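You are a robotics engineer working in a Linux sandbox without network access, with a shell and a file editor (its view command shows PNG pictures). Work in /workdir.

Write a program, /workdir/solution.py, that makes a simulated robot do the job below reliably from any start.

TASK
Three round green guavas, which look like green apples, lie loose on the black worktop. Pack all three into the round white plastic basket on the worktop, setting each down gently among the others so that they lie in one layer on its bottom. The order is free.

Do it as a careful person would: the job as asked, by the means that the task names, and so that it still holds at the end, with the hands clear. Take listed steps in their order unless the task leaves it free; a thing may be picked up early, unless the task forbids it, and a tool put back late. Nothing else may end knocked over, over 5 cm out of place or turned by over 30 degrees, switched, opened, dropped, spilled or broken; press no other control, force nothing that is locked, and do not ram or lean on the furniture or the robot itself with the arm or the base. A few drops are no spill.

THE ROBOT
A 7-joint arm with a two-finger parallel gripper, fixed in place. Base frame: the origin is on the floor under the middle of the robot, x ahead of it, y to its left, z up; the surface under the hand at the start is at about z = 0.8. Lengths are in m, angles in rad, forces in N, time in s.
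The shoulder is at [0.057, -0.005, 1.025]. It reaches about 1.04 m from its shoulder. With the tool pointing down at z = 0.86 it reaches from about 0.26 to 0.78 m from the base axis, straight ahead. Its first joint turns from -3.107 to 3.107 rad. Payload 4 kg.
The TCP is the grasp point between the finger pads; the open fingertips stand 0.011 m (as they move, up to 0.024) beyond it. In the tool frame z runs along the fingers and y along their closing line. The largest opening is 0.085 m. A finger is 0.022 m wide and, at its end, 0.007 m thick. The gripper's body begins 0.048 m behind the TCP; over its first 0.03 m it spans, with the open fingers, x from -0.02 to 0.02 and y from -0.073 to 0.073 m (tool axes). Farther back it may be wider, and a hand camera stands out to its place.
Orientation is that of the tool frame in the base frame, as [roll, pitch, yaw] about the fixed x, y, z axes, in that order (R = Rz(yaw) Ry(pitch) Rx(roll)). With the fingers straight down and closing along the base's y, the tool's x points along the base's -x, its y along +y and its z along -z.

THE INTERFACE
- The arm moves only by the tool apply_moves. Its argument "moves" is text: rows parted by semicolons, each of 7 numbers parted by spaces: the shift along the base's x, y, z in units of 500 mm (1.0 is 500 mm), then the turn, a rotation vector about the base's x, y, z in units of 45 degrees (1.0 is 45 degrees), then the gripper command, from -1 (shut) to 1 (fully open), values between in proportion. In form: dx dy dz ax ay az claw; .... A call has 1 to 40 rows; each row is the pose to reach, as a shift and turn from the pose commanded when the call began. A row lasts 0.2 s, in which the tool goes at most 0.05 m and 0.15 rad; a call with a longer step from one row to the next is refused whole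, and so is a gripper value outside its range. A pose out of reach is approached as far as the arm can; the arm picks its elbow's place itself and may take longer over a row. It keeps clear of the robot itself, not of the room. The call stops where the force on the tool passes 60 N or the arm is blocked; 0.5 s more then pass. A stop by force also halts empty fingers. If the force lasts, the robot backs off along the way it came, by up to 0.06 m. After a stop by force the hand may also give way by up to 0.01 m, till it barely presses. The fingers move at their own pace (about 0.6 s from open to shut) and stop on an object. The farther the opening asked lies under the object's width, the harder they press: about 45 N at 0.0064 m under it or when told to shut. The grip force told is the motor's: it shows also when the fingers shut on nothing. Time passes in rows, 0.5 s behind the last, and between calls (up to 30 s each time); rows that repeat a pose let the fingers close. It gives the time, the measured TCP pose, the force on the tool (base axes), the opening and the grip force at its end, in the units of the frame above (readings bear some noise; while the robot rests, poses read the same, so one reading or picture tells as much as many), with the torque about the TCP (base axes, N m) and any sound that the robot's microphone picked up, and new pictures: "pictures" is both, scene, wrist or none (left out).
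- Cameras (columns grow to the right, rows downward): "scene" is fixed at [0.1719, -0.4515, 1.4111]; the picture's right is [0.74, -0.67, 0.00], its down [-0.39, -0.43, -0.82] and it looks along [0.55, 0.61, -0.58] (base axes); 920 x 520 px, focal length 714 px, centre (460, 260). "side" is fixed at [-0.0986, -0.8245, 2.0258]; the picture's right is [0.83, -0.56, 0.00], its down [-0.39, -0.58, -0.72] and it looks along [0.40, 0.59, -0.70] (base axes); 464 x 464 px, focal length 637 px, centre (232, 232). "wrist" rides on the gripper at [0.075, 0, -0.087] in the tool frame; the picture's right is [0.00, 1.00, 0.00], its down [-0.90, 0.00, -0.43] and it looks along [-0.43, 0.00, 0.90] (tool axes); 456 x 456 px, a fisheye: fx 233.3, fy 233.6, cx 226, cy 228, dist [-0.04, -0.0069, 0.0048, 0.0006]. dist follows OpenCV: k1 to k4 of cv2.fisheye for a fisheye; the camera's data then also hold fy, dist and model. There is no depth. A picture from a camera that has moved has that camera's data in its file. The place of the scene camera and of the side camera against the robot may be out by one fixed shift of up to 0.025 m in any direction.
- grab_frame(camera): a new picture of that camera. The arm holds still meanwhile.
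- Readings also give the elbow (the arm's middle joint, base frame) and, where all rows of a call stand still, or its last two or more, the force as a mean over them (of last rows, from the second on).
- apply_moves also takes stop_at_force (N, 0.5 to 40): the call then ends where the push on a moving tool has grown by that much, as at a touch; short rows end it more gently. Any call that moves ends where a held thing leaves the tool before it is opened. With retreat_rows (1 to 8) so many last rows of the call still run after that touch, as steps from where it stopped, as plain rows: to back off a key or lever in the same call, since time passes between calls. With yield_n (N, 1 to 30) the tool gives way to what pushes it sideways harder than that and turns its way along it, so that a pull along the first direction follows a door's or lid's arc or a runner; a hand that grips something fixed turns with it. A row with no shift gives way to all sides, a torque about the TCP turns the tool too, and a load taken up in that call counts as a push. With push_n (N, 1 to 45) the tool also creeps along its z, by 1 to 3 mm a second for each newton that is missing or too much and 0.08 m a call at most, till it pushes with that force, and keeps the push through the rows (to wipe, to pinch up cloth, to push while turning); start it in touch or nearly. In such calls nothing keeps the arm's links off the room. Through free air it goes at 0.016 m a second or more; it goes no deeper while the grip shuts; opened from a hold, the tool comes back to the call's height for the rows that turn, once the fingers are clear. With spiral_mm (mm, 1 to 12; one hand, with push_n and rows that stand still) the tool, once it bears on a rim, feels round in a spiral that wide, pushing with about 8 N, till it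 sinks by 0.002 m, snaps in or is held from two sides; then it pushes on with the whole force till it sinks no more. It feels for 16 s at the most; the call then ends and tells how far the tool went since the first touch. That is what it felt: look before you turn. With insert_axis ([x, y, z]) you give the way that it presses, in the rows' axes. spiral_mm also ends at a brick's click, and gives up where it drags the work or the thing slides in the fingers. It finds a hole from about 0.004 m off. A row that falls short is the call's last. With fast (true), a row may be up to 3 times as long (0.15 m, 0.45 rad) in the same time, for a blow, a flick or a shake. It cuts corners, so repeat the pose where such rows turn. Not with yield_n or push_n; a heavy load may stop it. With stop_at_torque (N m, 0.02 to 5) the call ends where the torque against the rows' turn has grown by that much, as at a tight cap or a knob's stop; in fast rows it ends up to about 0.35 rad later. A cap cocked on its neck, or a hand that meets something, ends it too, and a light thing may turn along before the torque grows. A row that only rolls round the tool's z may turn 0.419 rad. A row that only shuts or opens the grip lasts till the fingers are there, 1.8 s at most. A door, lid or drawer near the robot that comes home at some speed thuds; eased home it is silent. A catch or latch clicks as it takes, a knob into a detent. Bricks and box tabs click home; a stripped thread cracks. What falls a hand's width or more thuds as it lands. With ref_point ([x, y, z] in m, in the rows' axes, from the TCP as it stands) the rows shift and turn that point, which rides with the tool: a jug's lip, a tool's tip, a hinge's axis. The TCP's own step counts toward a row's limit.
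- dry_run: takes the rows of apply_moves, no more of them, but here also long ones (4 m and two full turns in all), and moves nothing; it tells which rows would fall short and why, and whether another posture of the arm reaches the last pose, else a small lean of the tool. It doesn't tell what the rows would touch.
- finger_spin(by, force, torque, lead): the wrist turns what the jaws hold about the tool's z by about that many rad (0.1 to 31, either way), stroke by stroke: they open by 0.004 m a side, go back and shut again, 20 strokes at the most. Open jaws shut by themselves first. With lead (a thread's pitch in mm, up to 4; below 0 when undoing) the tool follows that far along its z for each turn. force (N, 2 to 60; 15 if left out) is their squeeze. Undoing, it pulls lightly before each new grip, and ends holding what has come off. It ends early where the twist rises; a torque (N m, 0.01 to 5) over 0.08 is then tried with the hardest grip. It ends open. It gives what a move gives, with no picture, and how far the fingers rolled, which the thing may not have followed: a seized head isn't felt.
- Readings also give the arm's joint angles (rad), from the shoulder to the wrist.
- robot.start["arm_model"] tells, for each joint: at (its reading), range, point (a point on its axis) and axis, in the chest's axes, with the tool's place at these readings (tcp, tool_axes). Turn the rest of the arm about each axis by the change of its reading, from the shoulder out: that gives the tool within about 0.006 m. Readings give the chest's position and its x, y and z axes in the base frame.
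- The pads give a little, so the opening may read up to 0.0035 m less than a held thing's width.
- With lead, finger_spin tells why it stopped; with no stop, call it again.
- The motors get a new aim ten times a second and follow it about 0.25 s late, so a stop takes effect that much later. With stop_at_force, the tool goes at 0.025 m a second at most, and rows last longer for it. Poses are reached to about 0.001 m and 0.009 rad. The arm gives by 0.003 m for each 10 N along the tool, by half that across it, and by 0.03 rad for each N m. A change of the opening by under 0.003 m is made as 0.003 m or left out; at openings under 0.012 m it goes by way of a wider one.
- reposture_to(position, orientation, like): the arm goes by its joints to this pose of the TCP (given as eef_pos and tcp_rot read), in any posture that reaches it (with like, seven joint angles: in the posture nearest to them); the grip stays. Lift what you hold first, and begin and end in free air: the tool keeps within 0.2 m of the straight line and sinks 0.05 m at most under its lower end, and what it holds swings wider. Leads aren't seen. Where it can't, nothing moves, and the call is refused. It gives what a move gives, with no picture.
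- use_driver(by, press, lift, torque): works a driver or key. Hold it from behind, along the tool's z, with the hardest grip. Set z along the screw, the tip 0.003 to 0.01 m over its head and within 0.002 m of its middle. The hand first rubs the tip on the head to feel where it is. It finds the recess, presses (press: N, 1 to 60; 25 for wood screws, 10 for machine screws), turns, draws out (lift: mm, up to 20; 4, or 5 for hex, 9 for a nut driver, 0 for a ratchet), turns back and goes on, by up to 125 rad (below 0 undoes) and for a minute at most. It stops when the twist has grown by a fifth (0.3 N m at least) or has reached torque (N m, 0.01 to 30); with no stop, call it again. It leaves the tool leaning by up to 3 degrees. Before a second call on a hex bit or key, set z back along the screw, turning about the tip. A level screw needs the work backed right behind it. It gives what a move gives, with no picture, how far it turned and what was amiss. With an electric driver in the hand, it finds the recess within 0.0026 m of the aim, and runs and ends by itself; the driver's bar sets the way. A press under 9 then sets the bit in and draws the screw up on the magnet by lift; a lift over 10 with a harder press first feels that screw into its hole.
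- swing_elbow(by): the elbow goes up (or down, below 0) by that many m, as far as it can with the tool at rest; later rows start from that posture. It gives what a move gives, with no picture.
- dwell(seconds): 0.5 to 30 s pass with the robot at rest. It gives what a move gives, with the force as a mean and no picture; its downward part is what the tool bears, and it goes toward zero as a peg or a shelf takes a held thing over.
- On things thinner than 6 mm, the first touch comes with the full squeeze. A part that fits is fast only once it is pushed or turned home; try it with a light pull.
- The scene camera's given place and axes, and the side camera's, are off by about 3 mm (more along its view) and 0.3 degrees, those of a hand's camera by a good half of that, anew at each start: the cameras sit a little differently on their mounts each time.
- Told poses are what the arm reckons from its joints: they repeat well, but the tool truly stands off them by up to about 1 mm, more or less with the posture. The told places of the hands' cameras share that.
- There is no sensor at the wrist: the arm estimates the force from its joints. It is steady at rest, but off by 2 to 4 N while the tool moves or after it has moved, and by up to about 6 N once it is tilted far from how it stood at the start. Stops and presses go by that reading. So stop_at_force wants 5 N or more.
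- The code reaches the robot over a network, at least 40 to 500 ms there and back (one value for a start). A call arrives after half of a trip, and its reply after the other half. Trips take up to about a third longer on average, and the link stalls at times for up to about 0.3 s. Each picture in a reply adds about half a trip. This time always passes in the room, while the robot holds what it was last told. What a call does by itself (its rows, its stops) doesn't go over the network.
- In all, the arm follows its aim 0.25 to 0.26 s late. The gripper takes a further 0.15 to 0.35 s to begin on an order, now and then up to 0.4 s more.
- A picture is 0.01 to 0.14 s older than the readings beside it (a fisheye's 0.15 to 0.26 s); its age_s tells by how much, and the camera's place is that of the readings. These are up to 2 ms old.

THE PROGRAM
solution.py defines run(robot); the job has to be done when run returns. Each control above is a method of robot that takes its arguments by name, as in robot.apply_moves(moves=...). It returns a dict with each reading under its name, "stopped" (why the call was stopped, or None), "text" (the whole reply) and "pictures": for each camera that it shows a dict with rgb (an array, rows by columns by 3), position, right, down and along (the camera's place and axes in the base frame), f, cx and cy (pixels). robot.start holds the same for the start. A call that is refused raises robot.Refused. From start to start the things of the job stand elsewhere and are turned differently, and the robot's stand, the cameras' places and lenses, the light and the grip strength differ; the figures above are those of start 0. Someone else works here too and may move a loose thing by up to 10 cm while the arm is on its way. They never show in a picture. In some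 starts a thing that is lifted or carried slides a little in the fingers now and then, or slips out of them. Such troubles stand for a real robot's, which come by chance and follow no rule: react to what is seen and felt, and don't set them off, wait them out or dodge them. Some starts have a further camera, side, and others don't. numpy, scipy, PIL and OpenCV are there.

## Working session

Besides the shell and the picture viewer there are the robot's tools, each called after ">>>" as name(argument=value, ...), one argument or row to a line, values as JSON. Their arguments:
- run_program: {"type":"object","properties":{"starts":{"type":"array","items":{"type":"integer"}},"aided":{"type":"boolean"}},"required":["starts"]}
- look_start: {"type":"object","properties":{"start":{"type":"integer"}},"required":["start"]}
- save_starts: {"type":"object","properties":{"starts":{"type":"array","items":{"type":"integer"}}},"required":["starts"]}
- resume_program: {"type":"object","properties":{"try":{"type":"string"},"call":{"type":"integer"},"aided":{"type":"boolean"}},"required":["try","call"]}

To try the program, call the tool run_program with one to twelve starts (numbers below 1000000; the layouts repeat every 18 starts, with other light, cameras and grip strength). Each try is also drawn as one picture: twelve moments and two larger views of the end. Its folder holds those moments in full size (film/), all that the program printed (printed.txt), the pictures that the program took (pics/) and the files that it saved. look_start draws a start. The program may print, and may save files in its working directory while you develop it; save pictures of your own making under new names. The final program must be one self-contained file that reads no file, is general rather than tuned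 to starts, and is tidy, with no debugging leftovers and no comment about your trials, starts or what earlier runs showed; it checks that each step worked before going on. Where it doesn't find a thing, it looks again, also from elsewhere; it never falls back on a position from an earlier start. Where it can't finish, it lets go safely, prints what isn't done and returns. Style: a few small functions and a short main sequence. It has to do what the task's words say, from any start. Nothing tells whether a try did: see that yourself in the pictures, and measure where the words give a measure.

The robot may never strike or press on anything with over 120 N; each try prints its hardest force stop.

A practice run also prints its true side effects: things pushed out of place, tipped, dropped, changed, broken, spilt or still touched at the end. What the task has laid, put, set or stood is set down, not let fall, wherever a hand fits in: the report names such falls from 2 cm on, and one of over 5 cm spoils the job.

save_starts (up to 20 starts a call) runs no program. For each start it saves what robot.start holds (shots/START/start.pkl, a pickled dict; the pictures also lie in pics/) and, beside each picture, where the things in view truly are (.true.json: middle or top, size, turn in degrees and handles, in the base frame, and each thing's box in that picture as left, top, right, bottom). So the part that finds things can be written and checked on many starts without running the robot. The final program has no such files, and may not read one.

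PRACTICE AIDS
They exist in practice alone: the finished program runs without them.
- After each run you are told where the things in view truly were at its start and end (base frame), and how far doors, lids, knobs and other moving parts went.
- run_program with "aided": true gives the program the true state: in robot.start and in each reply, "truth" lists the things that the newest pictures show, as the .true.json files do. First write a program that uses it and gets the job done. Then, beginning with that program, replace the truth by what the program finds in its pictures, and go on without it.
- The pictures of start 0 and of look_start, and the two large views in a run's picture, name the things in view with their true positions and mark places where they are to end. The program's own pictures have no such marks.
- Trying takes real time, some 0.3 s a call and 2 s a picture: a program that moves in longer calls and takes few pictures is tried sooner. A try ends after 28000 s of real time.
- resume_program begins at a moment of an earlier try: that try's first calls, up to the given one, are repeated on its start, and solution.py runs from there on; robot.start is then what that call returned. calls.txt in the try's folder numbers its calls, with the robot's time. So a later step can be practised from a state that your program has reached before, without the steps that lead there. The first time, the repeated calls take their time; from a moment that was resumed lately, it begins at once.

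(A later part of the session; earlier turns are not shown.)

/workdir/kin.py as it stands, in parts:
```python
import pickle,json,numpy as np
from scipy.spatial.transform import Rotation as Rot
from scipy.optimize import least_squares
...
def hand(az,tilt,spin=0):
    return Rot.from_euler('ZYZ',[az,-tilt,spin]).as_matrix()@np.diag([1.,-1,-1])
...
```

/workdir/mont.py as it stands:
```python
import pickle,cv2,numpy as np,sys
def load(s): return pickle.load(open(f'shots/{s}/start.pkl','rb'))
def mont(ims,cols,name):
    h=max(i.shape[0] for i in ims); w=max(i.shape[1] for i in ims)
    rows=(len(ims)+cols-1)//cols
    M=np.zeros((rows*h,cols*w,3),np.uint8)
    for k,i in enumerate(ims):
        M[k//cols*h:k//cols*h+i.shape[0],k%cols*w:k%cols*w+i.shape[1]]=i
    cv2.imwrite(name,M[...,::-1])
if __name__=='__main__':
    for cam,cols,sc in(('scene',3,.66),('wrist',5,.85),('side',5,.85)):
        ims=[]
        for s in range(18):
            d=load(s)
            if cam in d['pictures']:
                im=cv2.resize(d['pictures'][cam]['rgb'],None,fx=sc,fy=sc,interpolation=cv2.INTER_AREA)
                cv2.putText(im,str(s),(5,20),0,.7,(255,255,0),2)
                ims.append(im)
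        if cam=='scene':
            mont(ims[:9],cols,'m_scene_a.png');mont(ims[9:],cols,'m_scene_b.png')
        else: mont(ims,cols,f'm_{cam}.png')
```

View /workdir/z.png

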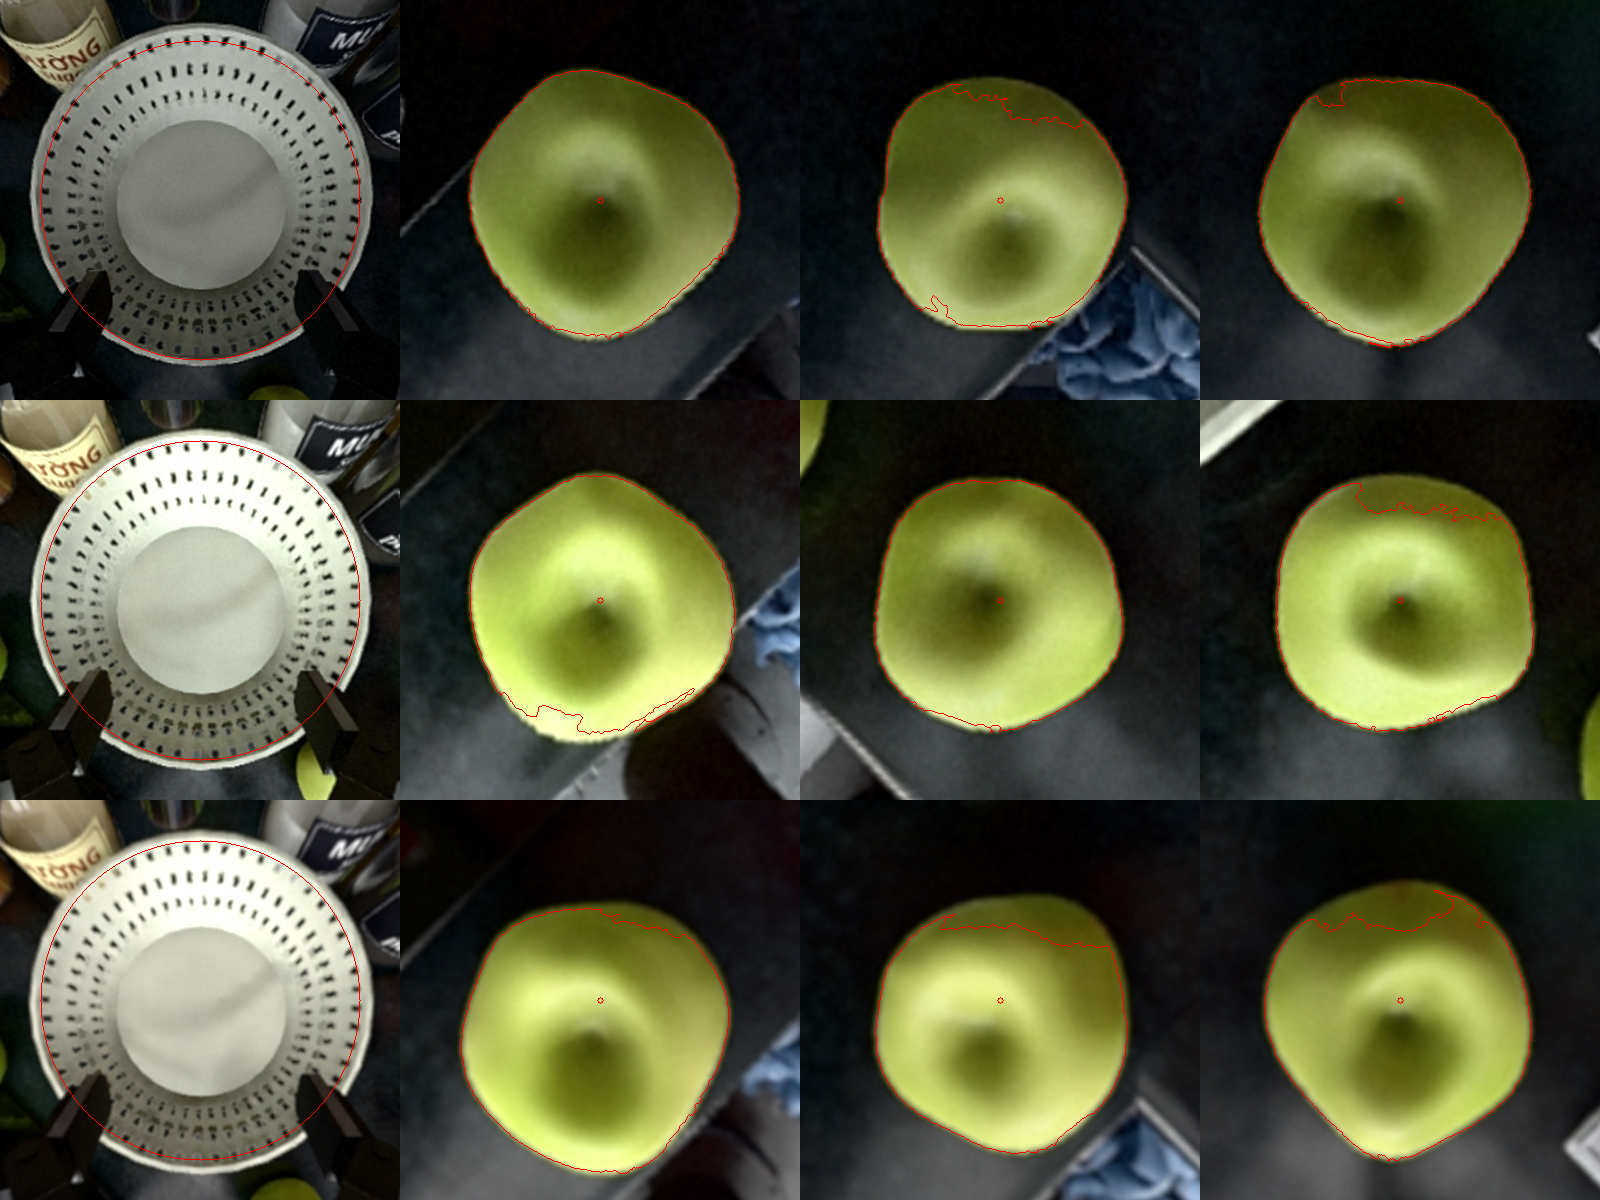

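```bash
cd /workdir; cat > see.py <<'E'
"""Pack three guavas into the white basket, side by side on its bottom."""
from collections import namedtuple

import cv2
import numpy as np
from scipy.spatial.transform import Rotation

# Sizes of the things (m).
WORKTOP_Z = 0.80
GUAVA_R = 0.038
GUAVA_Z = WORKTOP_Z + 0.036
RIM_R, RIM_Z = 0.135, WORKTOP_Z + 0.06
FLOOR_R, FLOOR_Z = 0.085, WORKTOP_Z + 0.004

UP = np.array([0.0, 0.0, 1.0])
ANGLES = np.linspace(0, 2 * np.pi, 60, endpoint=False)
COMPASS = np.column_stack([np.cos(ANGLES), np.sin(ANGLES)])

Guava = namedtuple("Guava", "centre outline")


# ---------------------------------------------------------------- seeing

def sample(cam, image, points):
    """Values of a one-channel image where the camera sees these points; 0 outside it."""
    axes = np.array([cam["right"], cam["down"], cam["along"]])
    x, y, z = np.moveaxis((points - cam["position"]) @ axes.T, -1, 0)
    if "dist" in cam:
        off_axis = np.hypot(x, y) + 1e-9
        angle = np.arctan2(off_axis, z)
        scale = angle * np.polyval([*cam["dist"][::-1], 1], angle ** 2) / off_axis
    else:
        scale = 1 / np.maximum(z, 1e-6)
    rows = cam["cy"] + cam.get("fy", cam["f"]) * scale * y
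    columns = cam["cx"] + cam["f"] * scale * x
    return map_coordinates(image, [rows, columns], order=1)


def worktop_grid(z, step):
    """Points at height z all over the arm's side of the room."""
    x, y = np.meshgrid(np.arange(0.15, 1.05, step), np.arange(-0.6, 0.6, step))
    return np.column_stack([x.ravel(), y.ravel(), np.full(x.size, z)])


def spokes_facing(cam, centres):
    """Unit spokes round each centre, in the plane that faces the camera."""
    sight = centres - cam["position"]
    across = np.cross(sight, cam["right"])
    frame = np.stack([across, np.cross(sight, across)], axis=-2)
    return COMPASS @ (frame / np.linalg.norm(frame, axis=-1, keepdims=True))


def fit_circle(lengths, radius, tolerance):
    """Fit a circle of about this radius to spoke lengths: its offset and the spokes on it."""
    steps = np.linspace(-0.012, 0.012, 13)
    offsets = np.stack(np.meshgrid(steps, steps), axis=-1).reshape(-1, 2)
    misses = np.abs(lengths - radius - offsets @ COMPASS.T)
    best = np.minimum(misses, tolerance).sum(axis=1).argmin()
    good = misses[best] < tolerance
    if good.sum() < 3:
        return offsets[best], good
    return np.linalg.lstsq(COMPASS[good], lengths[good] - radius, rcond=None)[0], good


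def guava_mask(cam):
    """1 where the picture has the pale yellow-green of a guava."""
    smooth = cv2.GaussianBlur(cam["rgb"].astype(np.float32) / 255, (0, 0), 0.8)
    hue, saturation, value = cv2.split(cv2.cvtColor(smooth, cv2.COLOR_RGB2HSV))
    green = (hue > 48) & (hue < 86) & (saturation > 0.27) & (saturation * value > 0.1)
    vivid = (saturation > 0.9) & (hue > 76)
    mask = (green & ~vivid).astype(np.float32)
    return cv2.morphologyEx(mask, cv2.MORPH_CLOSE, np.ones((3, 3)))


def trace_guava(cam, mask, centre):
    """The guava whose outline lies round this rough centre, or None if there is none."""
    radii = np.arange(0.02, 0.055, 0.0005)
    for _ in range(3):
        spokes = spokes_facing(cam, centre)
        inside = sample(cam, mask, centre + radii[:, None, None] * spokes) > 0.5
        lengths = radii[0] + 0.0005 * np.cumprod(inside, axis=0).sum(axis=0)
        offset, good = fit_circle(lengths, GUAVA_R, 0.005)
        outline = centre + np.where(good, lengths, GUAVA_R)[:, None] * spokes
        sight = centre + offset @ spokes[[0, len(spokes) // 4]] - cam["position"]
        centre = cam["position"] + sight * (GUAVA_Z - cam["position"][2]) / sight[2]
    return Guava(centre, outline) if good.mean() > 0.5 else None


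def find_guavas(cam):
    """All guavas that lie on the worktop or on the basket's bottom in this picture."""
    mask = guava_mask(cam)
    centres = worktop_grid(GUAVA_Z, 0.005)
    centres = centres[sample(cam, mask, centres) > 0.5]
    spokes = spokes_facing(cam, centres)
    core, inner, outer = (sample(cam, mask, centres[:, None] + share * GUAVA_R * spokes)
                          for share in (0.4, 0.8, 1.2))
    scores = (inner * (1 - outer)).mean(axis=1) * (core.mean(axis=1) > 0.8)
    guavas = []
    while scores.size and scores.max() > 0.45:
        centre = centres[scores.argmax()]
        scores[np.linalg.norm(centres - centre, axis=1) < 1.5 * GUAVA_R] = 0
        guava = trace_guava(cam, mask, centre)
        if guava:
            guavas.append(guava)
    return guavas


def find_basket(cam):
    """The middle of the basket's rim, a white disc on the dark worktop, or None."""
    white = cv2.morphologyEx(cam["rgb"].min(axis=2), cv2.MORPH_CLOSE, np.ones((7, 7)))
    white = np.log1p(white.astype(np.float32) / 20)
    spokes = COMPASS @ np.eye(2, 3)
    centres = worktop_grid(RIM_Z, 0.01)
    inner, outer = (sample(cam, white, centres[:, None] + (RIM_R + step) * spokes[::2])
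                    for step in (-0.012, 0.012))
    centre = centres[np.clip(inner - outer, -0.5, 0.7).sum(axis=1).argmax()]
    radii = np.arange(RIM_R - 0.02, RIM_R + 0.02, 0.001)
    for _ in range(3):
        profile = sample(cam, white, centre + radii[:, None, None] * spokes)
        fall = profile[:-4] - profile[4:]
        lengths = np.where(fall.max(axis=0) > 0.25, radii[fall.argmax(axis=0) + 2], 0)
        offset, good = fit_circle(lengths, RIM_R, 0.004)
        centre = centre + [*offset, 0]
    return (centre, good.mean())
E
sed -i 's/^from scipy.spatial.transform import Rotation/from scipy.ndimage import map_coordinates\nfrom scipy.spatial.transform import Rotation/' see.py
cat > t_see.py <<'E'
import json,time,pickle
from mont import *
from see import *
np.set_printoptions(precision=3,suppress=True,linewidth=200)
for c in ('wrist','scene','side'):
  for s in range(38):
    d=load(s);T=[]
    for k in d['pictures']: T+=json.load(open(f'shots/{s}/pics/000_{k}.true.json'))['things']
    G=np.unique([t['centre'] for t in T if t['name']=='guava'],axis=0);b=[t['top'] for t in T if t['name']=='guava basket'][0]
    t0=time.time();F=find_guavas(d['pictures'][c]);t1=time.time();B,q=find_basket(d['pictures'][c])
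    e=[int(1000*np.linalg.norm((G-f.centre)[:,:2],axis=1).min()) for f in F]
    print(c,s,e,[f.centre for f,x in zip(F,e) if x>40],'basket',int(1000*np.linalg.norm((B-b)[:2])),round(q,2),round(t1-t0,2),round(time.time()-t1,2))
E
python3 t_see.py
```

```text
wrist 0 [2, 3, 5] [] basket 3 0.38 0.03 0.08
wrist 1 [3, 8, 43] [array([ 0.573, -0.074,  0.836])] basket 581 0.25 0.02 0.06
wrist 2 [3, 3, 12] [] basket 8 0.43 0.02 0.07
wrist 3 [3, 3] [] basket 576 0.25 0.03 0.05
wrist 4 [8, 5] [] basket 648 0.28 0.02 0.06
wrist 5 [7, 0, 3] [] basket 6 0.37 0.02 0.05
wrist 6 [4, 4, 10] [] basket 522 0.23 0.02 0.05
wrist 7 [5, 2] [] basket 8 0.45 0.01 0.05
wrist 8 [1] [] basket 297 0.23 0.01 0.05
wrist 9 [4, 8] [] basket 446 0.25 0.02 0.06
wrist 10 [4, 1, 5] [] basket 6 0.32 0.02 0.05
wrist 11 [4, 9] [] basket 110 0.18 0.02 0.05
wrist 12 [5, 2] [] basket 9 0.27 0.02 0.05
wrist 13 [6, 1] [] basket 7 0.48 0.01 0.06
wrist 14 [2, 3, 4] [] basket 453 0.2 0.02 0.05
wrist 15 [2, 4, 7] [] basket 581 0.17 0.02 0.05
wrist 16 [10, 5] [] basket 492 0.23 0.01 0.05
wrist 17 [2, 5, 4] [] basket 4 0.47 0.02 0.05
wrist 18 [2, 13, 9] [] basket 9 0.45 0.02 0.05
wrist 19 [8, 1] [] basket 204 0.27 0.02 0.05
wrist 20 [4, 10, 8] [] basket 154 0.2 0.02 0.05
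wrist 21 [6, 7, 3] [] basket 463 0.2 0.02 0.06
wrist 22 [0, 1] [] basket 3 0.62 0.01 0.05
wrist 23 [6, 4] [] basket 513 0.17 0.03 0.06
wrist 24 [11] [] basket 250 0.17 0.02 0.06
wrist 25 [5, 2, 5] [] basket 8 0.6 0.02 0.05
wrist 26 [2, 9, 7] [] basket 374 0.25 0.02 0.06
wrist 27 [3, 3, 3] [] basket 63 0.2 0.02 0.06
wrist 28 [3, 4, 5] [] basket 6 0.47 0.02 0.06
wrist 29 [2, 5] [] basket 653 0.18 0.02 0.06
wrist 30 [3, 3, 3] [] basket 2 0.45 0.02 0.06
wrist 31 [6, 3, 6] [] basket 8 0.4 0.02 0.06
wrist 32 [6, 19] [] basket 482 0.15 0.02 0.06
wrist 33 [10, 1] [] basket 541 0.23 0.02 0.06
wrist 34 [3, 4, 6] [] basket 293 0.18 0.03 0.06
wrist 35 [] [] basket 6 0.4 0.01 0.06
wrist 36 [5, 11, 9] [] basket 9 0.45 0.02 0.06
wrist 37 [3, 2] [] basket 4 0.38 0.02 0.06
scene 0 [14, 15, 6] [] basket 12 0.3 0.02 0.06
scene 1 [24, 23, 34] [] basket 23 0.5 0.02 0.06
scene 2 [10, 16, 11] [] basket 12 0.57 0.03 0.05
scene 3 [18, 12, 30] [] basket 19 0.52 0.02 0.05
scene 4 [23, 22, 23] [] basket 22 0.47 0.02 0.05
scene 5 [9, 11, 14] [] basket 11 0.33 0.02 0.05
scene 6 [21, 25, 37] [] basket 42 0.43 0.03 0.05
scene 7 [12, 12, 23] [] basket 14 0.57 0.03 0.06
scene 8 [6, 7, 10] [] basket 21 0.45 0.03 0.05
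scene 9 [10, 6, 6] [] basket 8 0.65 0.02 0.05
scene 10 [13, 15, 14] [] basket 16 0.5 0.03 0.05
scene 11 [20, 27, 45] [array([0.35 , 0.252, 0.836])] basket 56 0.33 0.03 0.06
scene 12 [6, 7, 8] [] basket 2 0.62 0.03 0.05
scene 13 [11, 10, 9] [] basket 10 0.5 0.03 0.05
scene 14 [21, 15] [] basket 18 0.42 0.02 0.05
scene 15 [14, 26, 20] [] basket 23 0.43 0.02 0.05
scene 16 [11, 12, 13] [] basket 14 0.42 0.02 0.05
scene 17 [18, 13, 14] [] basket 19 0.38 0.03 0.05
scene 18 [7, 4, 3] [] basket 13 0.4 0.03 0.06
scene 19 [5, 5, 8] [] basket 6 0.73 0.02 0.06
scene 20 [6, 8, 12] [] basket 9 0.57 0.03 0.06
scene 21 [21, 34] [] basket 23 0.42 0.02 0.06
scene 22 [2, 1, 9] [] basket 8 0.45 0.03 0.06
scene 23 [17, 20, 21] [] basket 19 0.48 0.03 0.06
scene 24 [11, 10, 9] [] basket 10 0.73 0.02 0.06
scene 25 [13, 15, 8] [] basket 11 0.28 0.03 0.06
scene 26 [13, 11, 8] [] basket 17 0.35 0.03 0.06
scene 27 [1, 2, 4] [] basket 0 0.5 0.02 0.06
scene 28 [6, 5] [] basket 5 0.7 0.02 0.05
scene 29 [18, 23, 40] [] basket 41 0.38 0.03 0.06
scene 30 [2, 6] [] basket 2 0.57 0.02 0.06
scene 31 [4, 0, 5] [] basket 3 0.58 0.02 0.05
scene 32 [22, 12, 11] [] basket 13 0.47 0.03 0.05
scene 33 [6, 8] [] basket 7 0.88 0.02 0.05
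scene 34 [4, 5, 6] [] basket 22 0.38 0.03 0.05
scene 35 [5, 2, 7] [] basket 4 0.52 0.02 0.05
scene 36 [7, 7, 7] [] basket 6 0.62 0.02 0.05
scene 37 [4, 8, 2] [] basket 2 0.67 0.02 0.06
side 0 [9, 4, 7] [] basket 8 0.48 0.02 0.05
side 1 [10, 10, 13] [] basket 9 0.53 0.01 0.04
side 2 [8, 8, 8] [] basket 10 0.62 0.01 0.04
side 3 [12, 9, 15] [] basket 9 0.52 0.01 0.04
side 4 [20, 23, 15] [] basket 38 0.43 0.02 0.06
side 5 [18, 30, 24] [] basket 17 0.33 0.02 0.05
side 6 [32, 36, 47] [array([0.376, 0.213, 0.836])] basket 51 0.45 0.02 0.05
side 7 [13, 33, 12] [] basket 31 0.52 0.02 0.04
side 8 [6, 8, 5] [] basket 8 0.62 0.02 0.04
side 9 [] [] basket 74 0.25 0.03 0.04
side 10 [15, 21, 17] [] basket 18 0.62 0.02 0.04
side 11 [9, 8, 8] [] basket 11 0.6 0.01 0.04
side 12 [10, 2, 5] [] basket 5 0.6 0.01 0.04
side 13 [24, 26, 33] [] basket 35 0.4 0.02 0.04
side 14 [4, 6] [] basket 5 0.73 0.01 0.04
side 15 [17, 32, 17] [] basket 25 0.48 0.02 0.04
side 16 [8, 8, 5] [] basket 8 0.55 0.02 0.05
side 17 [5, 11, 11] [] basket 12 0.43 0.02 0.04
side 18 [24, 32, 32] [] basket 33 0.38 0.02 0.04
side 19 [7, 22] [] basket 438 0.17 0.04 0.04
side 20 [16, 5, 8] [] basket 10 0.48 0.02 0.04
side 21 [10, 22, 14] [] basket 14 0.55 0.01 0.04
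side 22 [13, 11, 5] [] basket 7 0.33 0.02 0.04
side 23 [19, 21, 30] [] basket 26 0.45 0.02 0.05
side 24 [21, 35, 51] [array([ 0.59 , -0.156,  0.836])] basket 52 0.38 0.03 0.04
side 25 [3, 6] [] basket 3 0.67 0.01 0.04
side 26 [15, 18, 19] [] basket 35 0.48 0.02 0.04
side 27 [5, 7, 6] [] basket 8 0.63 0.01 0.04
side 28 [22, 26, 15] [] basket 42 0.27 0.03 0.04
side 29 [10, 13, 23] [] basket 18 0.35 0.02 0.04
side 30 [11, 24, 10] [] basket 29 0.38 0.02 0.04
side 31 [6, 6] [] basket 11 0.42 0.01 0.04
side 32 [5, 8, 7] [] basket 5 0.65 0.01 0.04
side 33 [22, 29, 52] [array([0.34 , 0.298, 0.836])] basket 29 0.33 0.02 0.04
side 34 [4, 15, 4] [] basket 15 0.53 0.03 0.04
side 35 [24, 30] [] basket 420 0.27 0.04 0.04
side 36 [21, 54] [array([ 0.694, -0.223,  0.836])] basket 412 0.15 0.05 0.04
side 37 [16] [] basket 494 0.22 0.04 0.04
```

```bash
cd /workdir; cat > solution.py <<'E'
"""Pack three guavas into the white basket, side by side on its bottom.

The hand works with its camera on the far side, so that it can lean outward to
reach the basket while the camera stays high and looks straight down.
"""
from collections import namedtuple

import cv2
import numpy as np
from scipy.ndimage import map_coordinates
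from scipy.spatial.transform import Rotation

# The things (m).
GUAVA_COUNT = 3
WORKTOP_Z = 0.80
GUAVA_R, GUAVA_Z = 0.038, WORKTOP_Z + 0.036
RIM_R, RIM_Z = 0.135, WORKTOP_Z + 0.06
FLOOR_R, FLOOR_Z = 0.085, WORKTOP_Z + 0.004
PACKED_R = 0.066  # a guava this near the basket's axis lies on its bottom

# The robot (m, rad).
SHOULDER = np.array([0.06, 0.0, 1.025])
HAND_LENGTH = 0.31
WRIST_REACH = 0.70
HOME = np.array([0.38, -0.06, 0.94])
HOME_JOINTS = [-0.98, 0.35, -1.0, 2.03, 0.36, 0.95, -0.2]  # elbow out to the right
LOOKOUTS = [((0.52, -0.04, 0.97), 0.45), ((0.39, 0.21, 0.94), 0.3), ((0.45, -0.22, 0.95), 0.3)]
GRASP_Z = WORKTOP_Z + 0.034
TRAVEL_Z = WORKTOP_Z + 0.125
OPEN, SHUT = 1, -1
HAND_POINTS = np.array(  # outer points of the open hand and its camera, in tool axes
    [(sx * x, sy * y, z) for sx in (-1, 1) for sy in (-1, 1) for x, y, z in
     [(0.011, 0.05, 0.013), (0.011, 0.052, -0.008), (0.012, 0.056, -0.027),
      (0.02, 0.073, -0.045), (0.02, 0.04, -0.045), (0.02, 0.0, -0.048), (0.04, 0.0, -0.09)]]
    + [(0.09, y, -0.07) for y in (-0.02, 0.02)])

UP = np.array([0.0, 0.0, 1.0])
ANGLES = np.linspace(0, 2 * np.pi, 60, endpoint=False)
COMPASS = np.column_stack([np.cos(ANGLES), np.sin(ANGLES)])
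SPINS = np.radians(np.arange(-90, 91, 10))

Guava = namedtuple("Guava", "centre outline")


class GiveUp(Exception):
    """The job can't be taken further."""


def flat_distance(a, b):
    return np.linalg.norm((np.asarray(a) - b)[..., :2], axis=-1)


def at_height(point, z):
    return np.array([point[0], point[1], z])


def bearing(start, end):
    """The level unit vector from start toward end."""
    return at_height(end - start, 0) / max(flat_distance(end, start), 1e-9)


# ---------------------------------------------------------------- seeing

def sample(cam, image, points):
    """Values of a one-channel image where the camera sees these points; 0 outside it."""
    axes = np.array([cam["right"], cam["down"], cam["along"]])
    x, y, z = np.moveaxis((points - cam["position"]) @ axes.T, -1, 0)
    if "dist" in cam:
        off_axis = np.hypot(x, y) + 1e-9
        angle = np.arctan2(off_axis, z)
        scale = angle * np.polyval([*cam["dist"][::-1], 1], angle ** 2) / off_axis
    else:
        scale = 1 / np.maximum(z, 1e-6)
    rows = cam["cy"] + cam.get("fy", cam["f"]) * scale * y
    columns = cam["cx"] + cam["f"] * scale * x
    return map_coordinates(image, [rows, columns], order=1)


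def worktop_grid(z, step):
    """Points at height z all over the area in front of the robot."""
    x, y = np.meshgrid(np.arange(0.15, 1.05, step), np.arange(-0.6, 0.6, step))
    return np.column_stack([x.ravel(), y.ravel(), np.full(x.size, z)])


def spokes_facing(cam, centres):
    """Unit spokes round each centre, in the plane that faces the camera."""
    sight = centres - cam["position"]
    across = np.cross(sight, cam["right"])
    frame = np.stack([across, np.cross(sight, across)], axis=-2)
    return COMPASS @ (frame / np.linalg.norm(frame, axis=-1, keepdims=True))


def fit_circle(lengths, radius, tolerance):
    """Fit a circle of about this radius to spoke lengths: its offset and the spokes on it."""
    steps = np.linspace(-0.012, 0.012, 13)
    offsets = np.stack(np.meshgrid(steps, steps), axis=-1).reshape(-1, 2)
    misses = np.abs(lengths - radius - offsets @ COMPASS.T)
    best = np.minimum(misses, tolerance).sum(axis=1).argmin()
    good = misses[best] < tolerance
    if good.sum() < 3:
        return offsets[best], good
    return np.linalg.lstsq(COMPASS[good], lengths[good] - radius, rcond=None)[0], good


def guava_mask(cam):
    """1 where the picture has the pale yellow-green of a guava."""
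    smooth = cv2.GaussianBlur(cam["rgb"].astype(np.float32) / 255, (0, 0), 0.8)
    hue, saturation, value = cv2.split(cv2.cvtColor(smooth, cv2.COLOR_RGB2HSV))
    green = (hue > 48) & (hue < 86) & (saturation > 0.27) & (saturation * value > 0.1)
    vivid = (saturation > 0.9) & (hue > 76)
    mask = (green & ~vivid).astype(np.float32)
    return cv2.morphologyEx(mask, cv2.MORPH_CLOSE, np.ones((3, 3)))


def trace_guava(cam, mask, centre):
    """The guava whose outline lies round this rough centre, or None if there is none."""
    radii = np.arange(0.02, 0.055, 0.0005)
    for _ in range(3):
        spokes = spokes_facing(cam, centre)
        inside = sample(cam, mask, centre + radii[:, None, None] * spokes) > 0.5
        lengths = radii[0] + 0.0005 * np.cumprod(inside, axis=0).sum(axis=0)
        offset, good = fit_circle(lengths, GUAVA_R, 0.005)
        outline = centre + np.where(good, lengths, GUAVA_R)[:, None] * spokes
        sight = centre + offset @ spokes[[0, len(spokes) // 4]] - cam["position"]
        centre = cam["position"] + sight * (GUAVA_Z - cam["position"][2]) / sight[2]
    return Guava(centre, outline) if good.mean() > 0.5 else None


def find_guavas(cam):
    """All guavas that lie on the worktop or on the basket's bottom in this picture."""
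    mask = guava_mask(cam)
    centres = worktop_grid(GUAVA_Z, 0.005)
    centres = centres[sample(cam, mask, centres) > 0.5]
    spokes = spokes_facing(cam, centres)
    core, inner, outer = (sample(cam, mask, centres[:, None] + share * GUAVA_R * spokes)
                          for share in (0.4, 0.8, 1.2))
    scores = (inner * (1 - outer)).mean(axis=1) * (core.mean(axis=1) > 0.8)
    guavas = []
    while scores.size and scores.max() > 0.45:
        centre = centres[scores.argmax()]
        scores[flat_distance(centres, centre) < 1.5 * GUAVA_R] = 0
        guava = trace_guava(cam, mask, centre)
        if guava:
            guavas.append(guava)
    return guavas


def find_basket(cam):
    """The middle of the basket's rim, a white disc on the dark worktop, or None."""
    white = cv2.morphologyEx(cam["rgb"].min(axis=2), cv2.MORPH_CLOSE, np.ones((7, 7)))
    white = np.log1p(white.astype(np.float32) / 20)
    spokes = COMPASS @ np.eye(2, 3)
    centres = worktop_grid(RIM_Z, 0.01)
    inner, outer = (sample(cam, white, centres[:, None] + (RIM_R + step) * spokes[::2])
                    for step in (-0.012, 0.012))
    centre = centres[np.clip(inner - outer, -0.5, 0.7).sum(axis=1).argmax()]
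    radii = np.arange(RIM_R - 0.02, RIM_R + 0.02, 0.001)
    for _ in range(3):
        profile = sample(cam, white, centre + radii[:, None, None] * spokes)
        fall = profile[:-4] - profile[4:]
        lengths = np.where(fall.max(axis=0) > 0.25, radii[fall.argmax(axis=0) + 2], 0)
        offset, good = fit_circle(lengths, RIM_R, 0.004)
        centre = centre + [*offset, 0]
    print("  basket", centre, good.mean())  # DBG
    return centre if good.mean() > 0.33 else None


# ---------------------------------------------------------------- planning

def hand_rotation(point, tilt=0.0, spin=0.0):
    """Fingers down, leaning away from the robot by tilt and rolled by spin."""
    out = bearing(SHOULDER, point)
    turn = Rotation.from_euler("ZYZ", [np.arctan2(out[1], out[0]), -tilt, spin])
    return turn * Rotation.from_euler("x", np.pi)


def tilt_to_reach(point, least=0.0):
    """The smallest lean with which the hand reaches over this point."""
    for tilt in np.arange(least, 0.7, 0.02):
        wrist = at_height(point, TRAVEL_Z) - hand_rotation(point, tilt).apply([0, 0, HAND_LENGTH])
        if np.linalg.norm(wrist - SHOULDER) < WRIST_REACH:
            return tilt
    raise GiveUp(f"{np.round(point, 2)} is out of reach")


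def hand_clearance(point, rotation, guavas, basket):
    """The room between the open hand and the things, coming straight down or along its fingers."""
    backs = np.linspace(0, 0.06, 5)[:, None]
    path = point + np.vstack([backs * UP, backs * rotation.apply([0, 0, -1])])
    points = (path[:, None] + rotation.apply(HAND_POINTS)).reshape(-1, 3)
    section = np.column_stack([flat_distance(points, basket), points[:, 2]])
    wall = np.linspace((FLOOR_R, FLOOR_Z), (RIM_R, RIM_Z), 20)
    gaps = [np.linalg.norm(section[:, None] - wall, axis=-1).min() - 0.003]
    gaps += [np.linalg.norm(points - g.centre, axis=1).min() - GUAVA_R for g in guavas]
    return min(gaps)


def span(guava, rotation):
    """The guava's two extremes along the hand's closing line."""
    along = guava.outline @ rotation.apply([0, 1, 0])
    return along.min(), along.max()


def plan_grasp(guava, others, basket):
    """The hand's rotation that takes the guava across its narrow side, clear of its neighbours."""
    point, tilt = at_height(guava.centre, GRASP_Z), tilt_to_reach(guava.centre)

    def cost(spin):
        rotation = hand_rotation(point, tilt, spin)
        crowding = max(0, 0.01 - hand_clearance(point, rotation, others, basket))
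        return np.ptp(span(guava, rotation)) + crowding + 0.0005 * abs(spin)

    return hand_rotation(point, tilt, min(SPINS, key=cost))


def plan_slot(basket, packed):
    """Where and how to set the next guava down: far side first, leaving room for the rest."""
    out = bearing(SHOULDER, basket)
    ring = at_height(basket, GUAVA_Z + 0.004) + 0.05 * COMPASS @ np.eye(2, 3)
    if len(packed) >= 2:
        room = np.min([flat_distance(ring, g.centre) for g in packed], axis=0)
        slot = ring[room.argmax()]
    else:
        taken = bearing(basket, packed[0].centre) if packed else -out
        thirds = Rotation.from_euler("z", [[120], [-120]], degrees=True).apply(taken)
        slot = at_height(basket, GUAVA_Z + 0.004) + 0.05 * thirds[(thirds @ out).argmax()]
    tilt = tilt_to_reach(slot, least=0.3)

    def cost(spin):
        room = hand_clearance(slot, hand_rotation(slot, tilt, spin), packed, basket)
        return 0.002 * abs(spin) - min(room, 0.012)

    spin = min(SPINS, key=cost)
    print("  slot", slot - basket, "tilt", tilt, "spin", np.degrees(spin), "room", hand_clearance(slot, hand_rotation(slot, tilt, spin), packed, basket), [g.centre - basket for g in packed])  # DBG
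    return slot, hand_rotation(slot, tilt, spin)


# ---------------------------------------------------------------- moving

class Arm:
    """The robot, with its latest readings and the grip that it was last told."""

    def __init__(self, robot):
        self.robot, self.state, self.grip = robot, robot.start, OPEN

    @property
    def position(self):
        return np.array(self.state["eef_pos"])

    @property
    def rotation(self):
        return Rotation.from_euler("xyz", self.state["tcp_rot"])

    def holds_guava(self):
        return self.grip == SHUT and 0.05 < self.state["width"] < 0.084

    def run_rows(self, shares, shift, turn, **options):
        rows = [[*(share * shift / 0.5), *(share * turn / (np.pi / 4)), self.grip] for share in shares]
        moves = "; ".join(" ".join(f"{value:.5f}" for value in row) for row in rows)
        self.state = self.robot.apply_moves(moves=moves, **options)
        s = self.state; print("   ", s["time"], s["eef_pos"], s["wrist_force"], s["width"], s["grasp_force"], s["joint angles"], s["stopped"] or "", [l for l in s["text"].split("\n") if "sound" in l or "heard" in l])  # DBG
        return not self.state["stopped"]

    def move(self, position, rotation=None):
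        """Go smoothly along a straight line; False if the move was stopped."""
        shift = position - self.position
        turn = np.zeros(3) if rotation is None else (rotation * self.rotation.inv()).as_rotvec()
        count = int(max(np.linalg.norm(shift) / 0.022, np.linalg.norm(turn) / 0.09)) + 2
        shares = (1 - np.cos(np.linspace(0, np.pi, min(count, 39) + 1)[1:])) / 2
        return self.run_rows([*shares, 1], shift, turn)

    def feel_to(self, position, force):
        """Go slowly until there or until something pushes back; False if stopped."""
        shift = position - self.position
        count = min(int(np.linalg.norm(shift) / 0.004) + 1, 40)
        return self.run_rows(np.arange(1, count + 1) / count, shift, np.zeros(3), stop_at_force=force)

    def set_grip(self, grip):
        self.grip = grip
        self.run_rows([0, 0, 0], np.zeros(3), np.zeros(3))

    def look(self, camera="wrist"):
        self.state = self.robot.grab_frame(camera=camera)
        LOG.append(self.state)  # DBG
        return self.state["pictures"][camera]

    def travel(self, position, rotation):
        """Move through free air, where a stop means that something is in the way."""
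        if not self.move(position, rotation) and not self.move(position, rotation):
            raise GiveUp(f"the arm was stopped: {self.state['stopped']}")

    def withdraw(self):
        """Draw the open fingers back along their length, then rise over the things."""
        self.move(self.position + self.rotation.apply([0, 0, -0.05]))
        self.move(at_height(self.position, max(self.position[2], TRAVEL_Z)))


# ---------------------------------------------------------------- the steps

def get_ready(arm):
    """Duck under whatever hangs overhead, draw in, and turn the camera to the far side."""
    arm.travel(at_height(arm.position, HOME[2]), None)
    arm.travel(HOME, None)
    arm.state = arm.robot.reposture_to(
        position=HOME.tolist(), orientation=hand_rotation(HOME).as_euler("xyz").tolist(),
        like=HOME_JOINTS)


def views(arm):
    """Pictures of the worktop from one place after another."""
    for position, tilt in LOOKOUTS:
        position = np.array(position)
        arm.travel(position, hand_rotation(position, tilt))
        yield arm.look()
    yield arm.look("scene")


def look_into(arm, basket):
    """From over the basket's near side: where it is now and the guavas in view, or None."""
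    for _ in range(4):
        back = 0.13 if arm.grip == SHUT else 0.07
        position = at_height(basket, TRAVEL_Z + 0.03) - back * bearing(SHOULDER, basket)
        arm.travel(position, hand_rotation(position, tilt_to_reach(position, least=0.45)))
        cam = arm.look()
        expected, basket = basket, find_basket(cam)
        if basket is None:
            return None
        if flat_distance(basket, expected) < 0.03:
            return basket, [g for g in find_guavas(cam) if flat_distance(g.centre, basket) < RIM_R]
    return None


def inspect_basket(arm, basket):
    """The basket's place and the guavas in it; searches if it isn't where it was last seen."""
    found = None if basket is None else look_into(arm, basket)
    pictures = views(arm)
    while not found:
        cam = next(pictures, None)
        if cam is None:
            raise GiveUp("the basket wasn't found")
        basket = find_basket(cam)
        found = None if basket is None else look_into(arm, basket)
    return found


def next_guava(arm, basket, wanted):
    """The place of the loose guava nearest to the basket."""
    places = []
    for cam in views(arm):
        places += [g.centre for g in find_guavas(cam) if flat_distance(g.centre, basket) > RIM_R
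                   and all(flat_distance(g.centre, known) > 0.06 for known in places)]
        if len(places) >= wanted:
            break
    print("  loose", places)  # DBG
    if not places:
        raise GiveUp("no further guava was found")
    return min(places, key=lambda place: flat_distance(place, basket))


def sight_guava(arm, place):
    """The guava nearest to this place in a new picture (or None), and the other ones."""
    guavas = sorted(find_guavas(arm.look()), key=lambda g: flat_distance(g.centre, place))
    if not guavas or flat_distance(guavas[0].centre, place) > 0.13:
        return None, guavas
    return guavas[0], guavas[1:]


def line_up(arm, place, basket):
    """Bring the open hand over the guava, following it if it moves; the grasp point or None."""
    for _ in range(4):
        position = at_height(place, TRAVEL_Z) - 0.06 * bearing(SHOULDER, place)
        arm.travel(position, hand_rotation(position, tilt_to_reach(position)))
        guava, others = sight_guava(arm, place)
        if guava and flat_distance(guava.centre, place) < 0.025:
            place, rotation = guava.centre, plan_grasp(guava, others, basket)
            print("  guava", place, np.ptp(span(guava, rotation)))  # DBG
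            hover = at_height(place, GRASP_Z) + rotation.apply([0, 0, -0.075])
            arm.travel(hover, rotation)
            guava, _ = sight_guava(arm, place)
            if guava and flat_distance(guava.centre, place) < 0.012:
                closing = rotation.apply([0, 1, 0])
                point = at_height((place + guava.centre) / 2, GRASP_Z)
                print("  again", guava.centre, np.ptp(span(guava, rotation)), np.mean(span(guava, rotation)) - point @ closing)  # DBG
                return point + closing * (np.mean(span(guava, rotation)) - point @ closing)
        if not guava:
            return None
        place = guava.centre
    return None


def pick(arm, place, basket):
    """Take the guava at this place and raise it a little; False if it isn't in the hand."""
    point = line_up(arm, place, basket)
    if point is None:
        return False
    arm.move(point + arm.rotation.apply([0, 0, -0.065]))
    arm.feel_to(point, force=6)
    if arm.position[2] < point[2] + 0.008:
        arm.set_grip(SHUT)
        if arm.holds_guava():
            arm.move(arm.position + 0.025 * UP)
        if arm.holds_guava():
            return True
    arm.set_grip(OPEN)
    arm.withdraw()
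    return False


def carry(arm, basket):
    """Take the held guava to the basket, low over the worktop and rising to clear the rim."""
    distance = flat_distance(arm.position, basket)
    beside = basket + min(distance, RIM_R + 0.06) * bearing(basket, arm.position)
    arm.move(at_height(beside, TRAVEL_Z), hand_rotation(beside, tilt_to_reach(beside, least=0.2)))


def lower(arm, z):
    """Lower the held guava until it rests on something; True if that is at about height z."""
    arm.move(at_height(arm.position, z + 0.045))
    for force in (5, 8, 12):
        if arm.holds_guava():
            arm.feel_to(at_height(arm.position, z - 0.012), force)
        if arm.position[2] < z + 0.006:
            break
    return arm.position[2] < z + 0.018


def set_down(arm, basket):
    """Set the held guava on a free part of the basket's bottom; the basket's place."""
    for _ in range(4):
        if not arm.holds_guava():
            break
        basket, packed = inspect_basket(arm, basket)
        slot, rotation = plan_slot(basket, packed)
        arm.move(at_height(slot, TRAVEL_Z), rotation)
        now = find_basket(arm.look())
        if not arm.holds_guava():
            break
        if now is not None and flat_distance(now, basket) < 0.012:
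            if lower(arm, GRASP_Z + FLOOR_Z - WORKTOP_Z):
                break
            arm.move(at_height(arm.position, TRAVEL_Z))
    else:
        raise GiveUp("no free place was reached in the basket")
    arm.set_grip(OPEN)
    arm.withdraw()
    return basket


def pack(arm):
    """Go on until a picture shows all the guavas on the basket's bottom."""
    basket = None
    for _ in range(12):
        basket, inside = inspect_basket(arm, basket)
        astray = [g.centre for g in inside if flat_distance(g.centre, basket) > PACKED_R]
        print("INSIDE", [g.centre - basket for g in inside])  # DBG
        if len(inside) >= GUAVA_COUNT and not astray:
            return
        place = astray[0] if astray else next_guava(arm, basket, GUAVA_COUNT - len(inside))
        if pick(arm, place, basket):
            carry(arm, basket)
            basket = set_down(arm, basket)
    raise GiveUp("too many attempts failed")


LOG = []  # DBG
def run(robot):
    np.set_printoptions(precision=4, suppress=True)  # DBG
    arm = Arm(robot)
    try:
        get_ready(arm)
        pack(arm)
        print("All three guavas lie on the basket's bottom.")
    except (GiveUp, robot.Refused) as reason:
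        print(f"Not all guavas are packed: {reason}")
    import pickle; pickle.dump(LOG, open("log.pkl", "wb"))  # DBG
E
python3 - <<'E'
import pickle
from solution import *
np.set_printoptions(precision=4,suppress=True)
for s in (0,7,2):
    L=pickle.load(open(f'runs/003_start{s}/log.pkl','rb'))
    for i in (2,3,5,10):
        find_basket(L[i][1]['pictures']['wrist'])
b=np.array([.841,.071,.86]);P=[]
for k in range(3):
    s,R=plan_slot(b,P);P.append(Guava(s,None))
E
```

```text
  basket [0.8403 0.0707 0.86  ] 0.5833333333333334
  basket [0.8453 0.0702 0.86  ] 0.8166666666666667
  basket [0.8451 0.0703 0.86  ] 0.6166666666666667
  basket [0.992  0.0143 0.86  ] 0.31666666666666665
  basket [0.7346 0.0353 0.86  ] 0.8333333333333334
  basket [0.7356 0.0344 0.86  ] 0.8
  basket [0.7354 0.0352 0.86  ] 0.5166666666666667
  basket [ 0.8768 -0.0329  0.86  ] 0.26666666666666666
  basket [0.7662 0.0691 0.86  ] 0.55
  basket [0.7684 0.0703 0.86  ] 0.7833333333333333
  basket [0.7744 0.0712 0.86  ] 0.6
  basket [0.9162 0.0027 0.86  ] 0.2833333333333333
  slot [ 0.0288 -0.0409 -0.02  ] tilt 0.46000000000000013 spin 59.99999999999999 room 0.012121887986429086 []
  slot [ 0.021   0.0454 -0.02  ] tilt 0.46000000000000013 spin -59.99999999999999 room 0.012121887986429075 [array([ 0.0288, -0.0409, -0.02  ])]
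  slot [-0.0497 -0.0052 -0.02  ] tilt 0.3 spin 0.0 room 0.017246284432120226 [array([ 0.0288, -0.0409, -0.02  ]), array([ 0.021 ,  0.0454, -0.02  ])]
```

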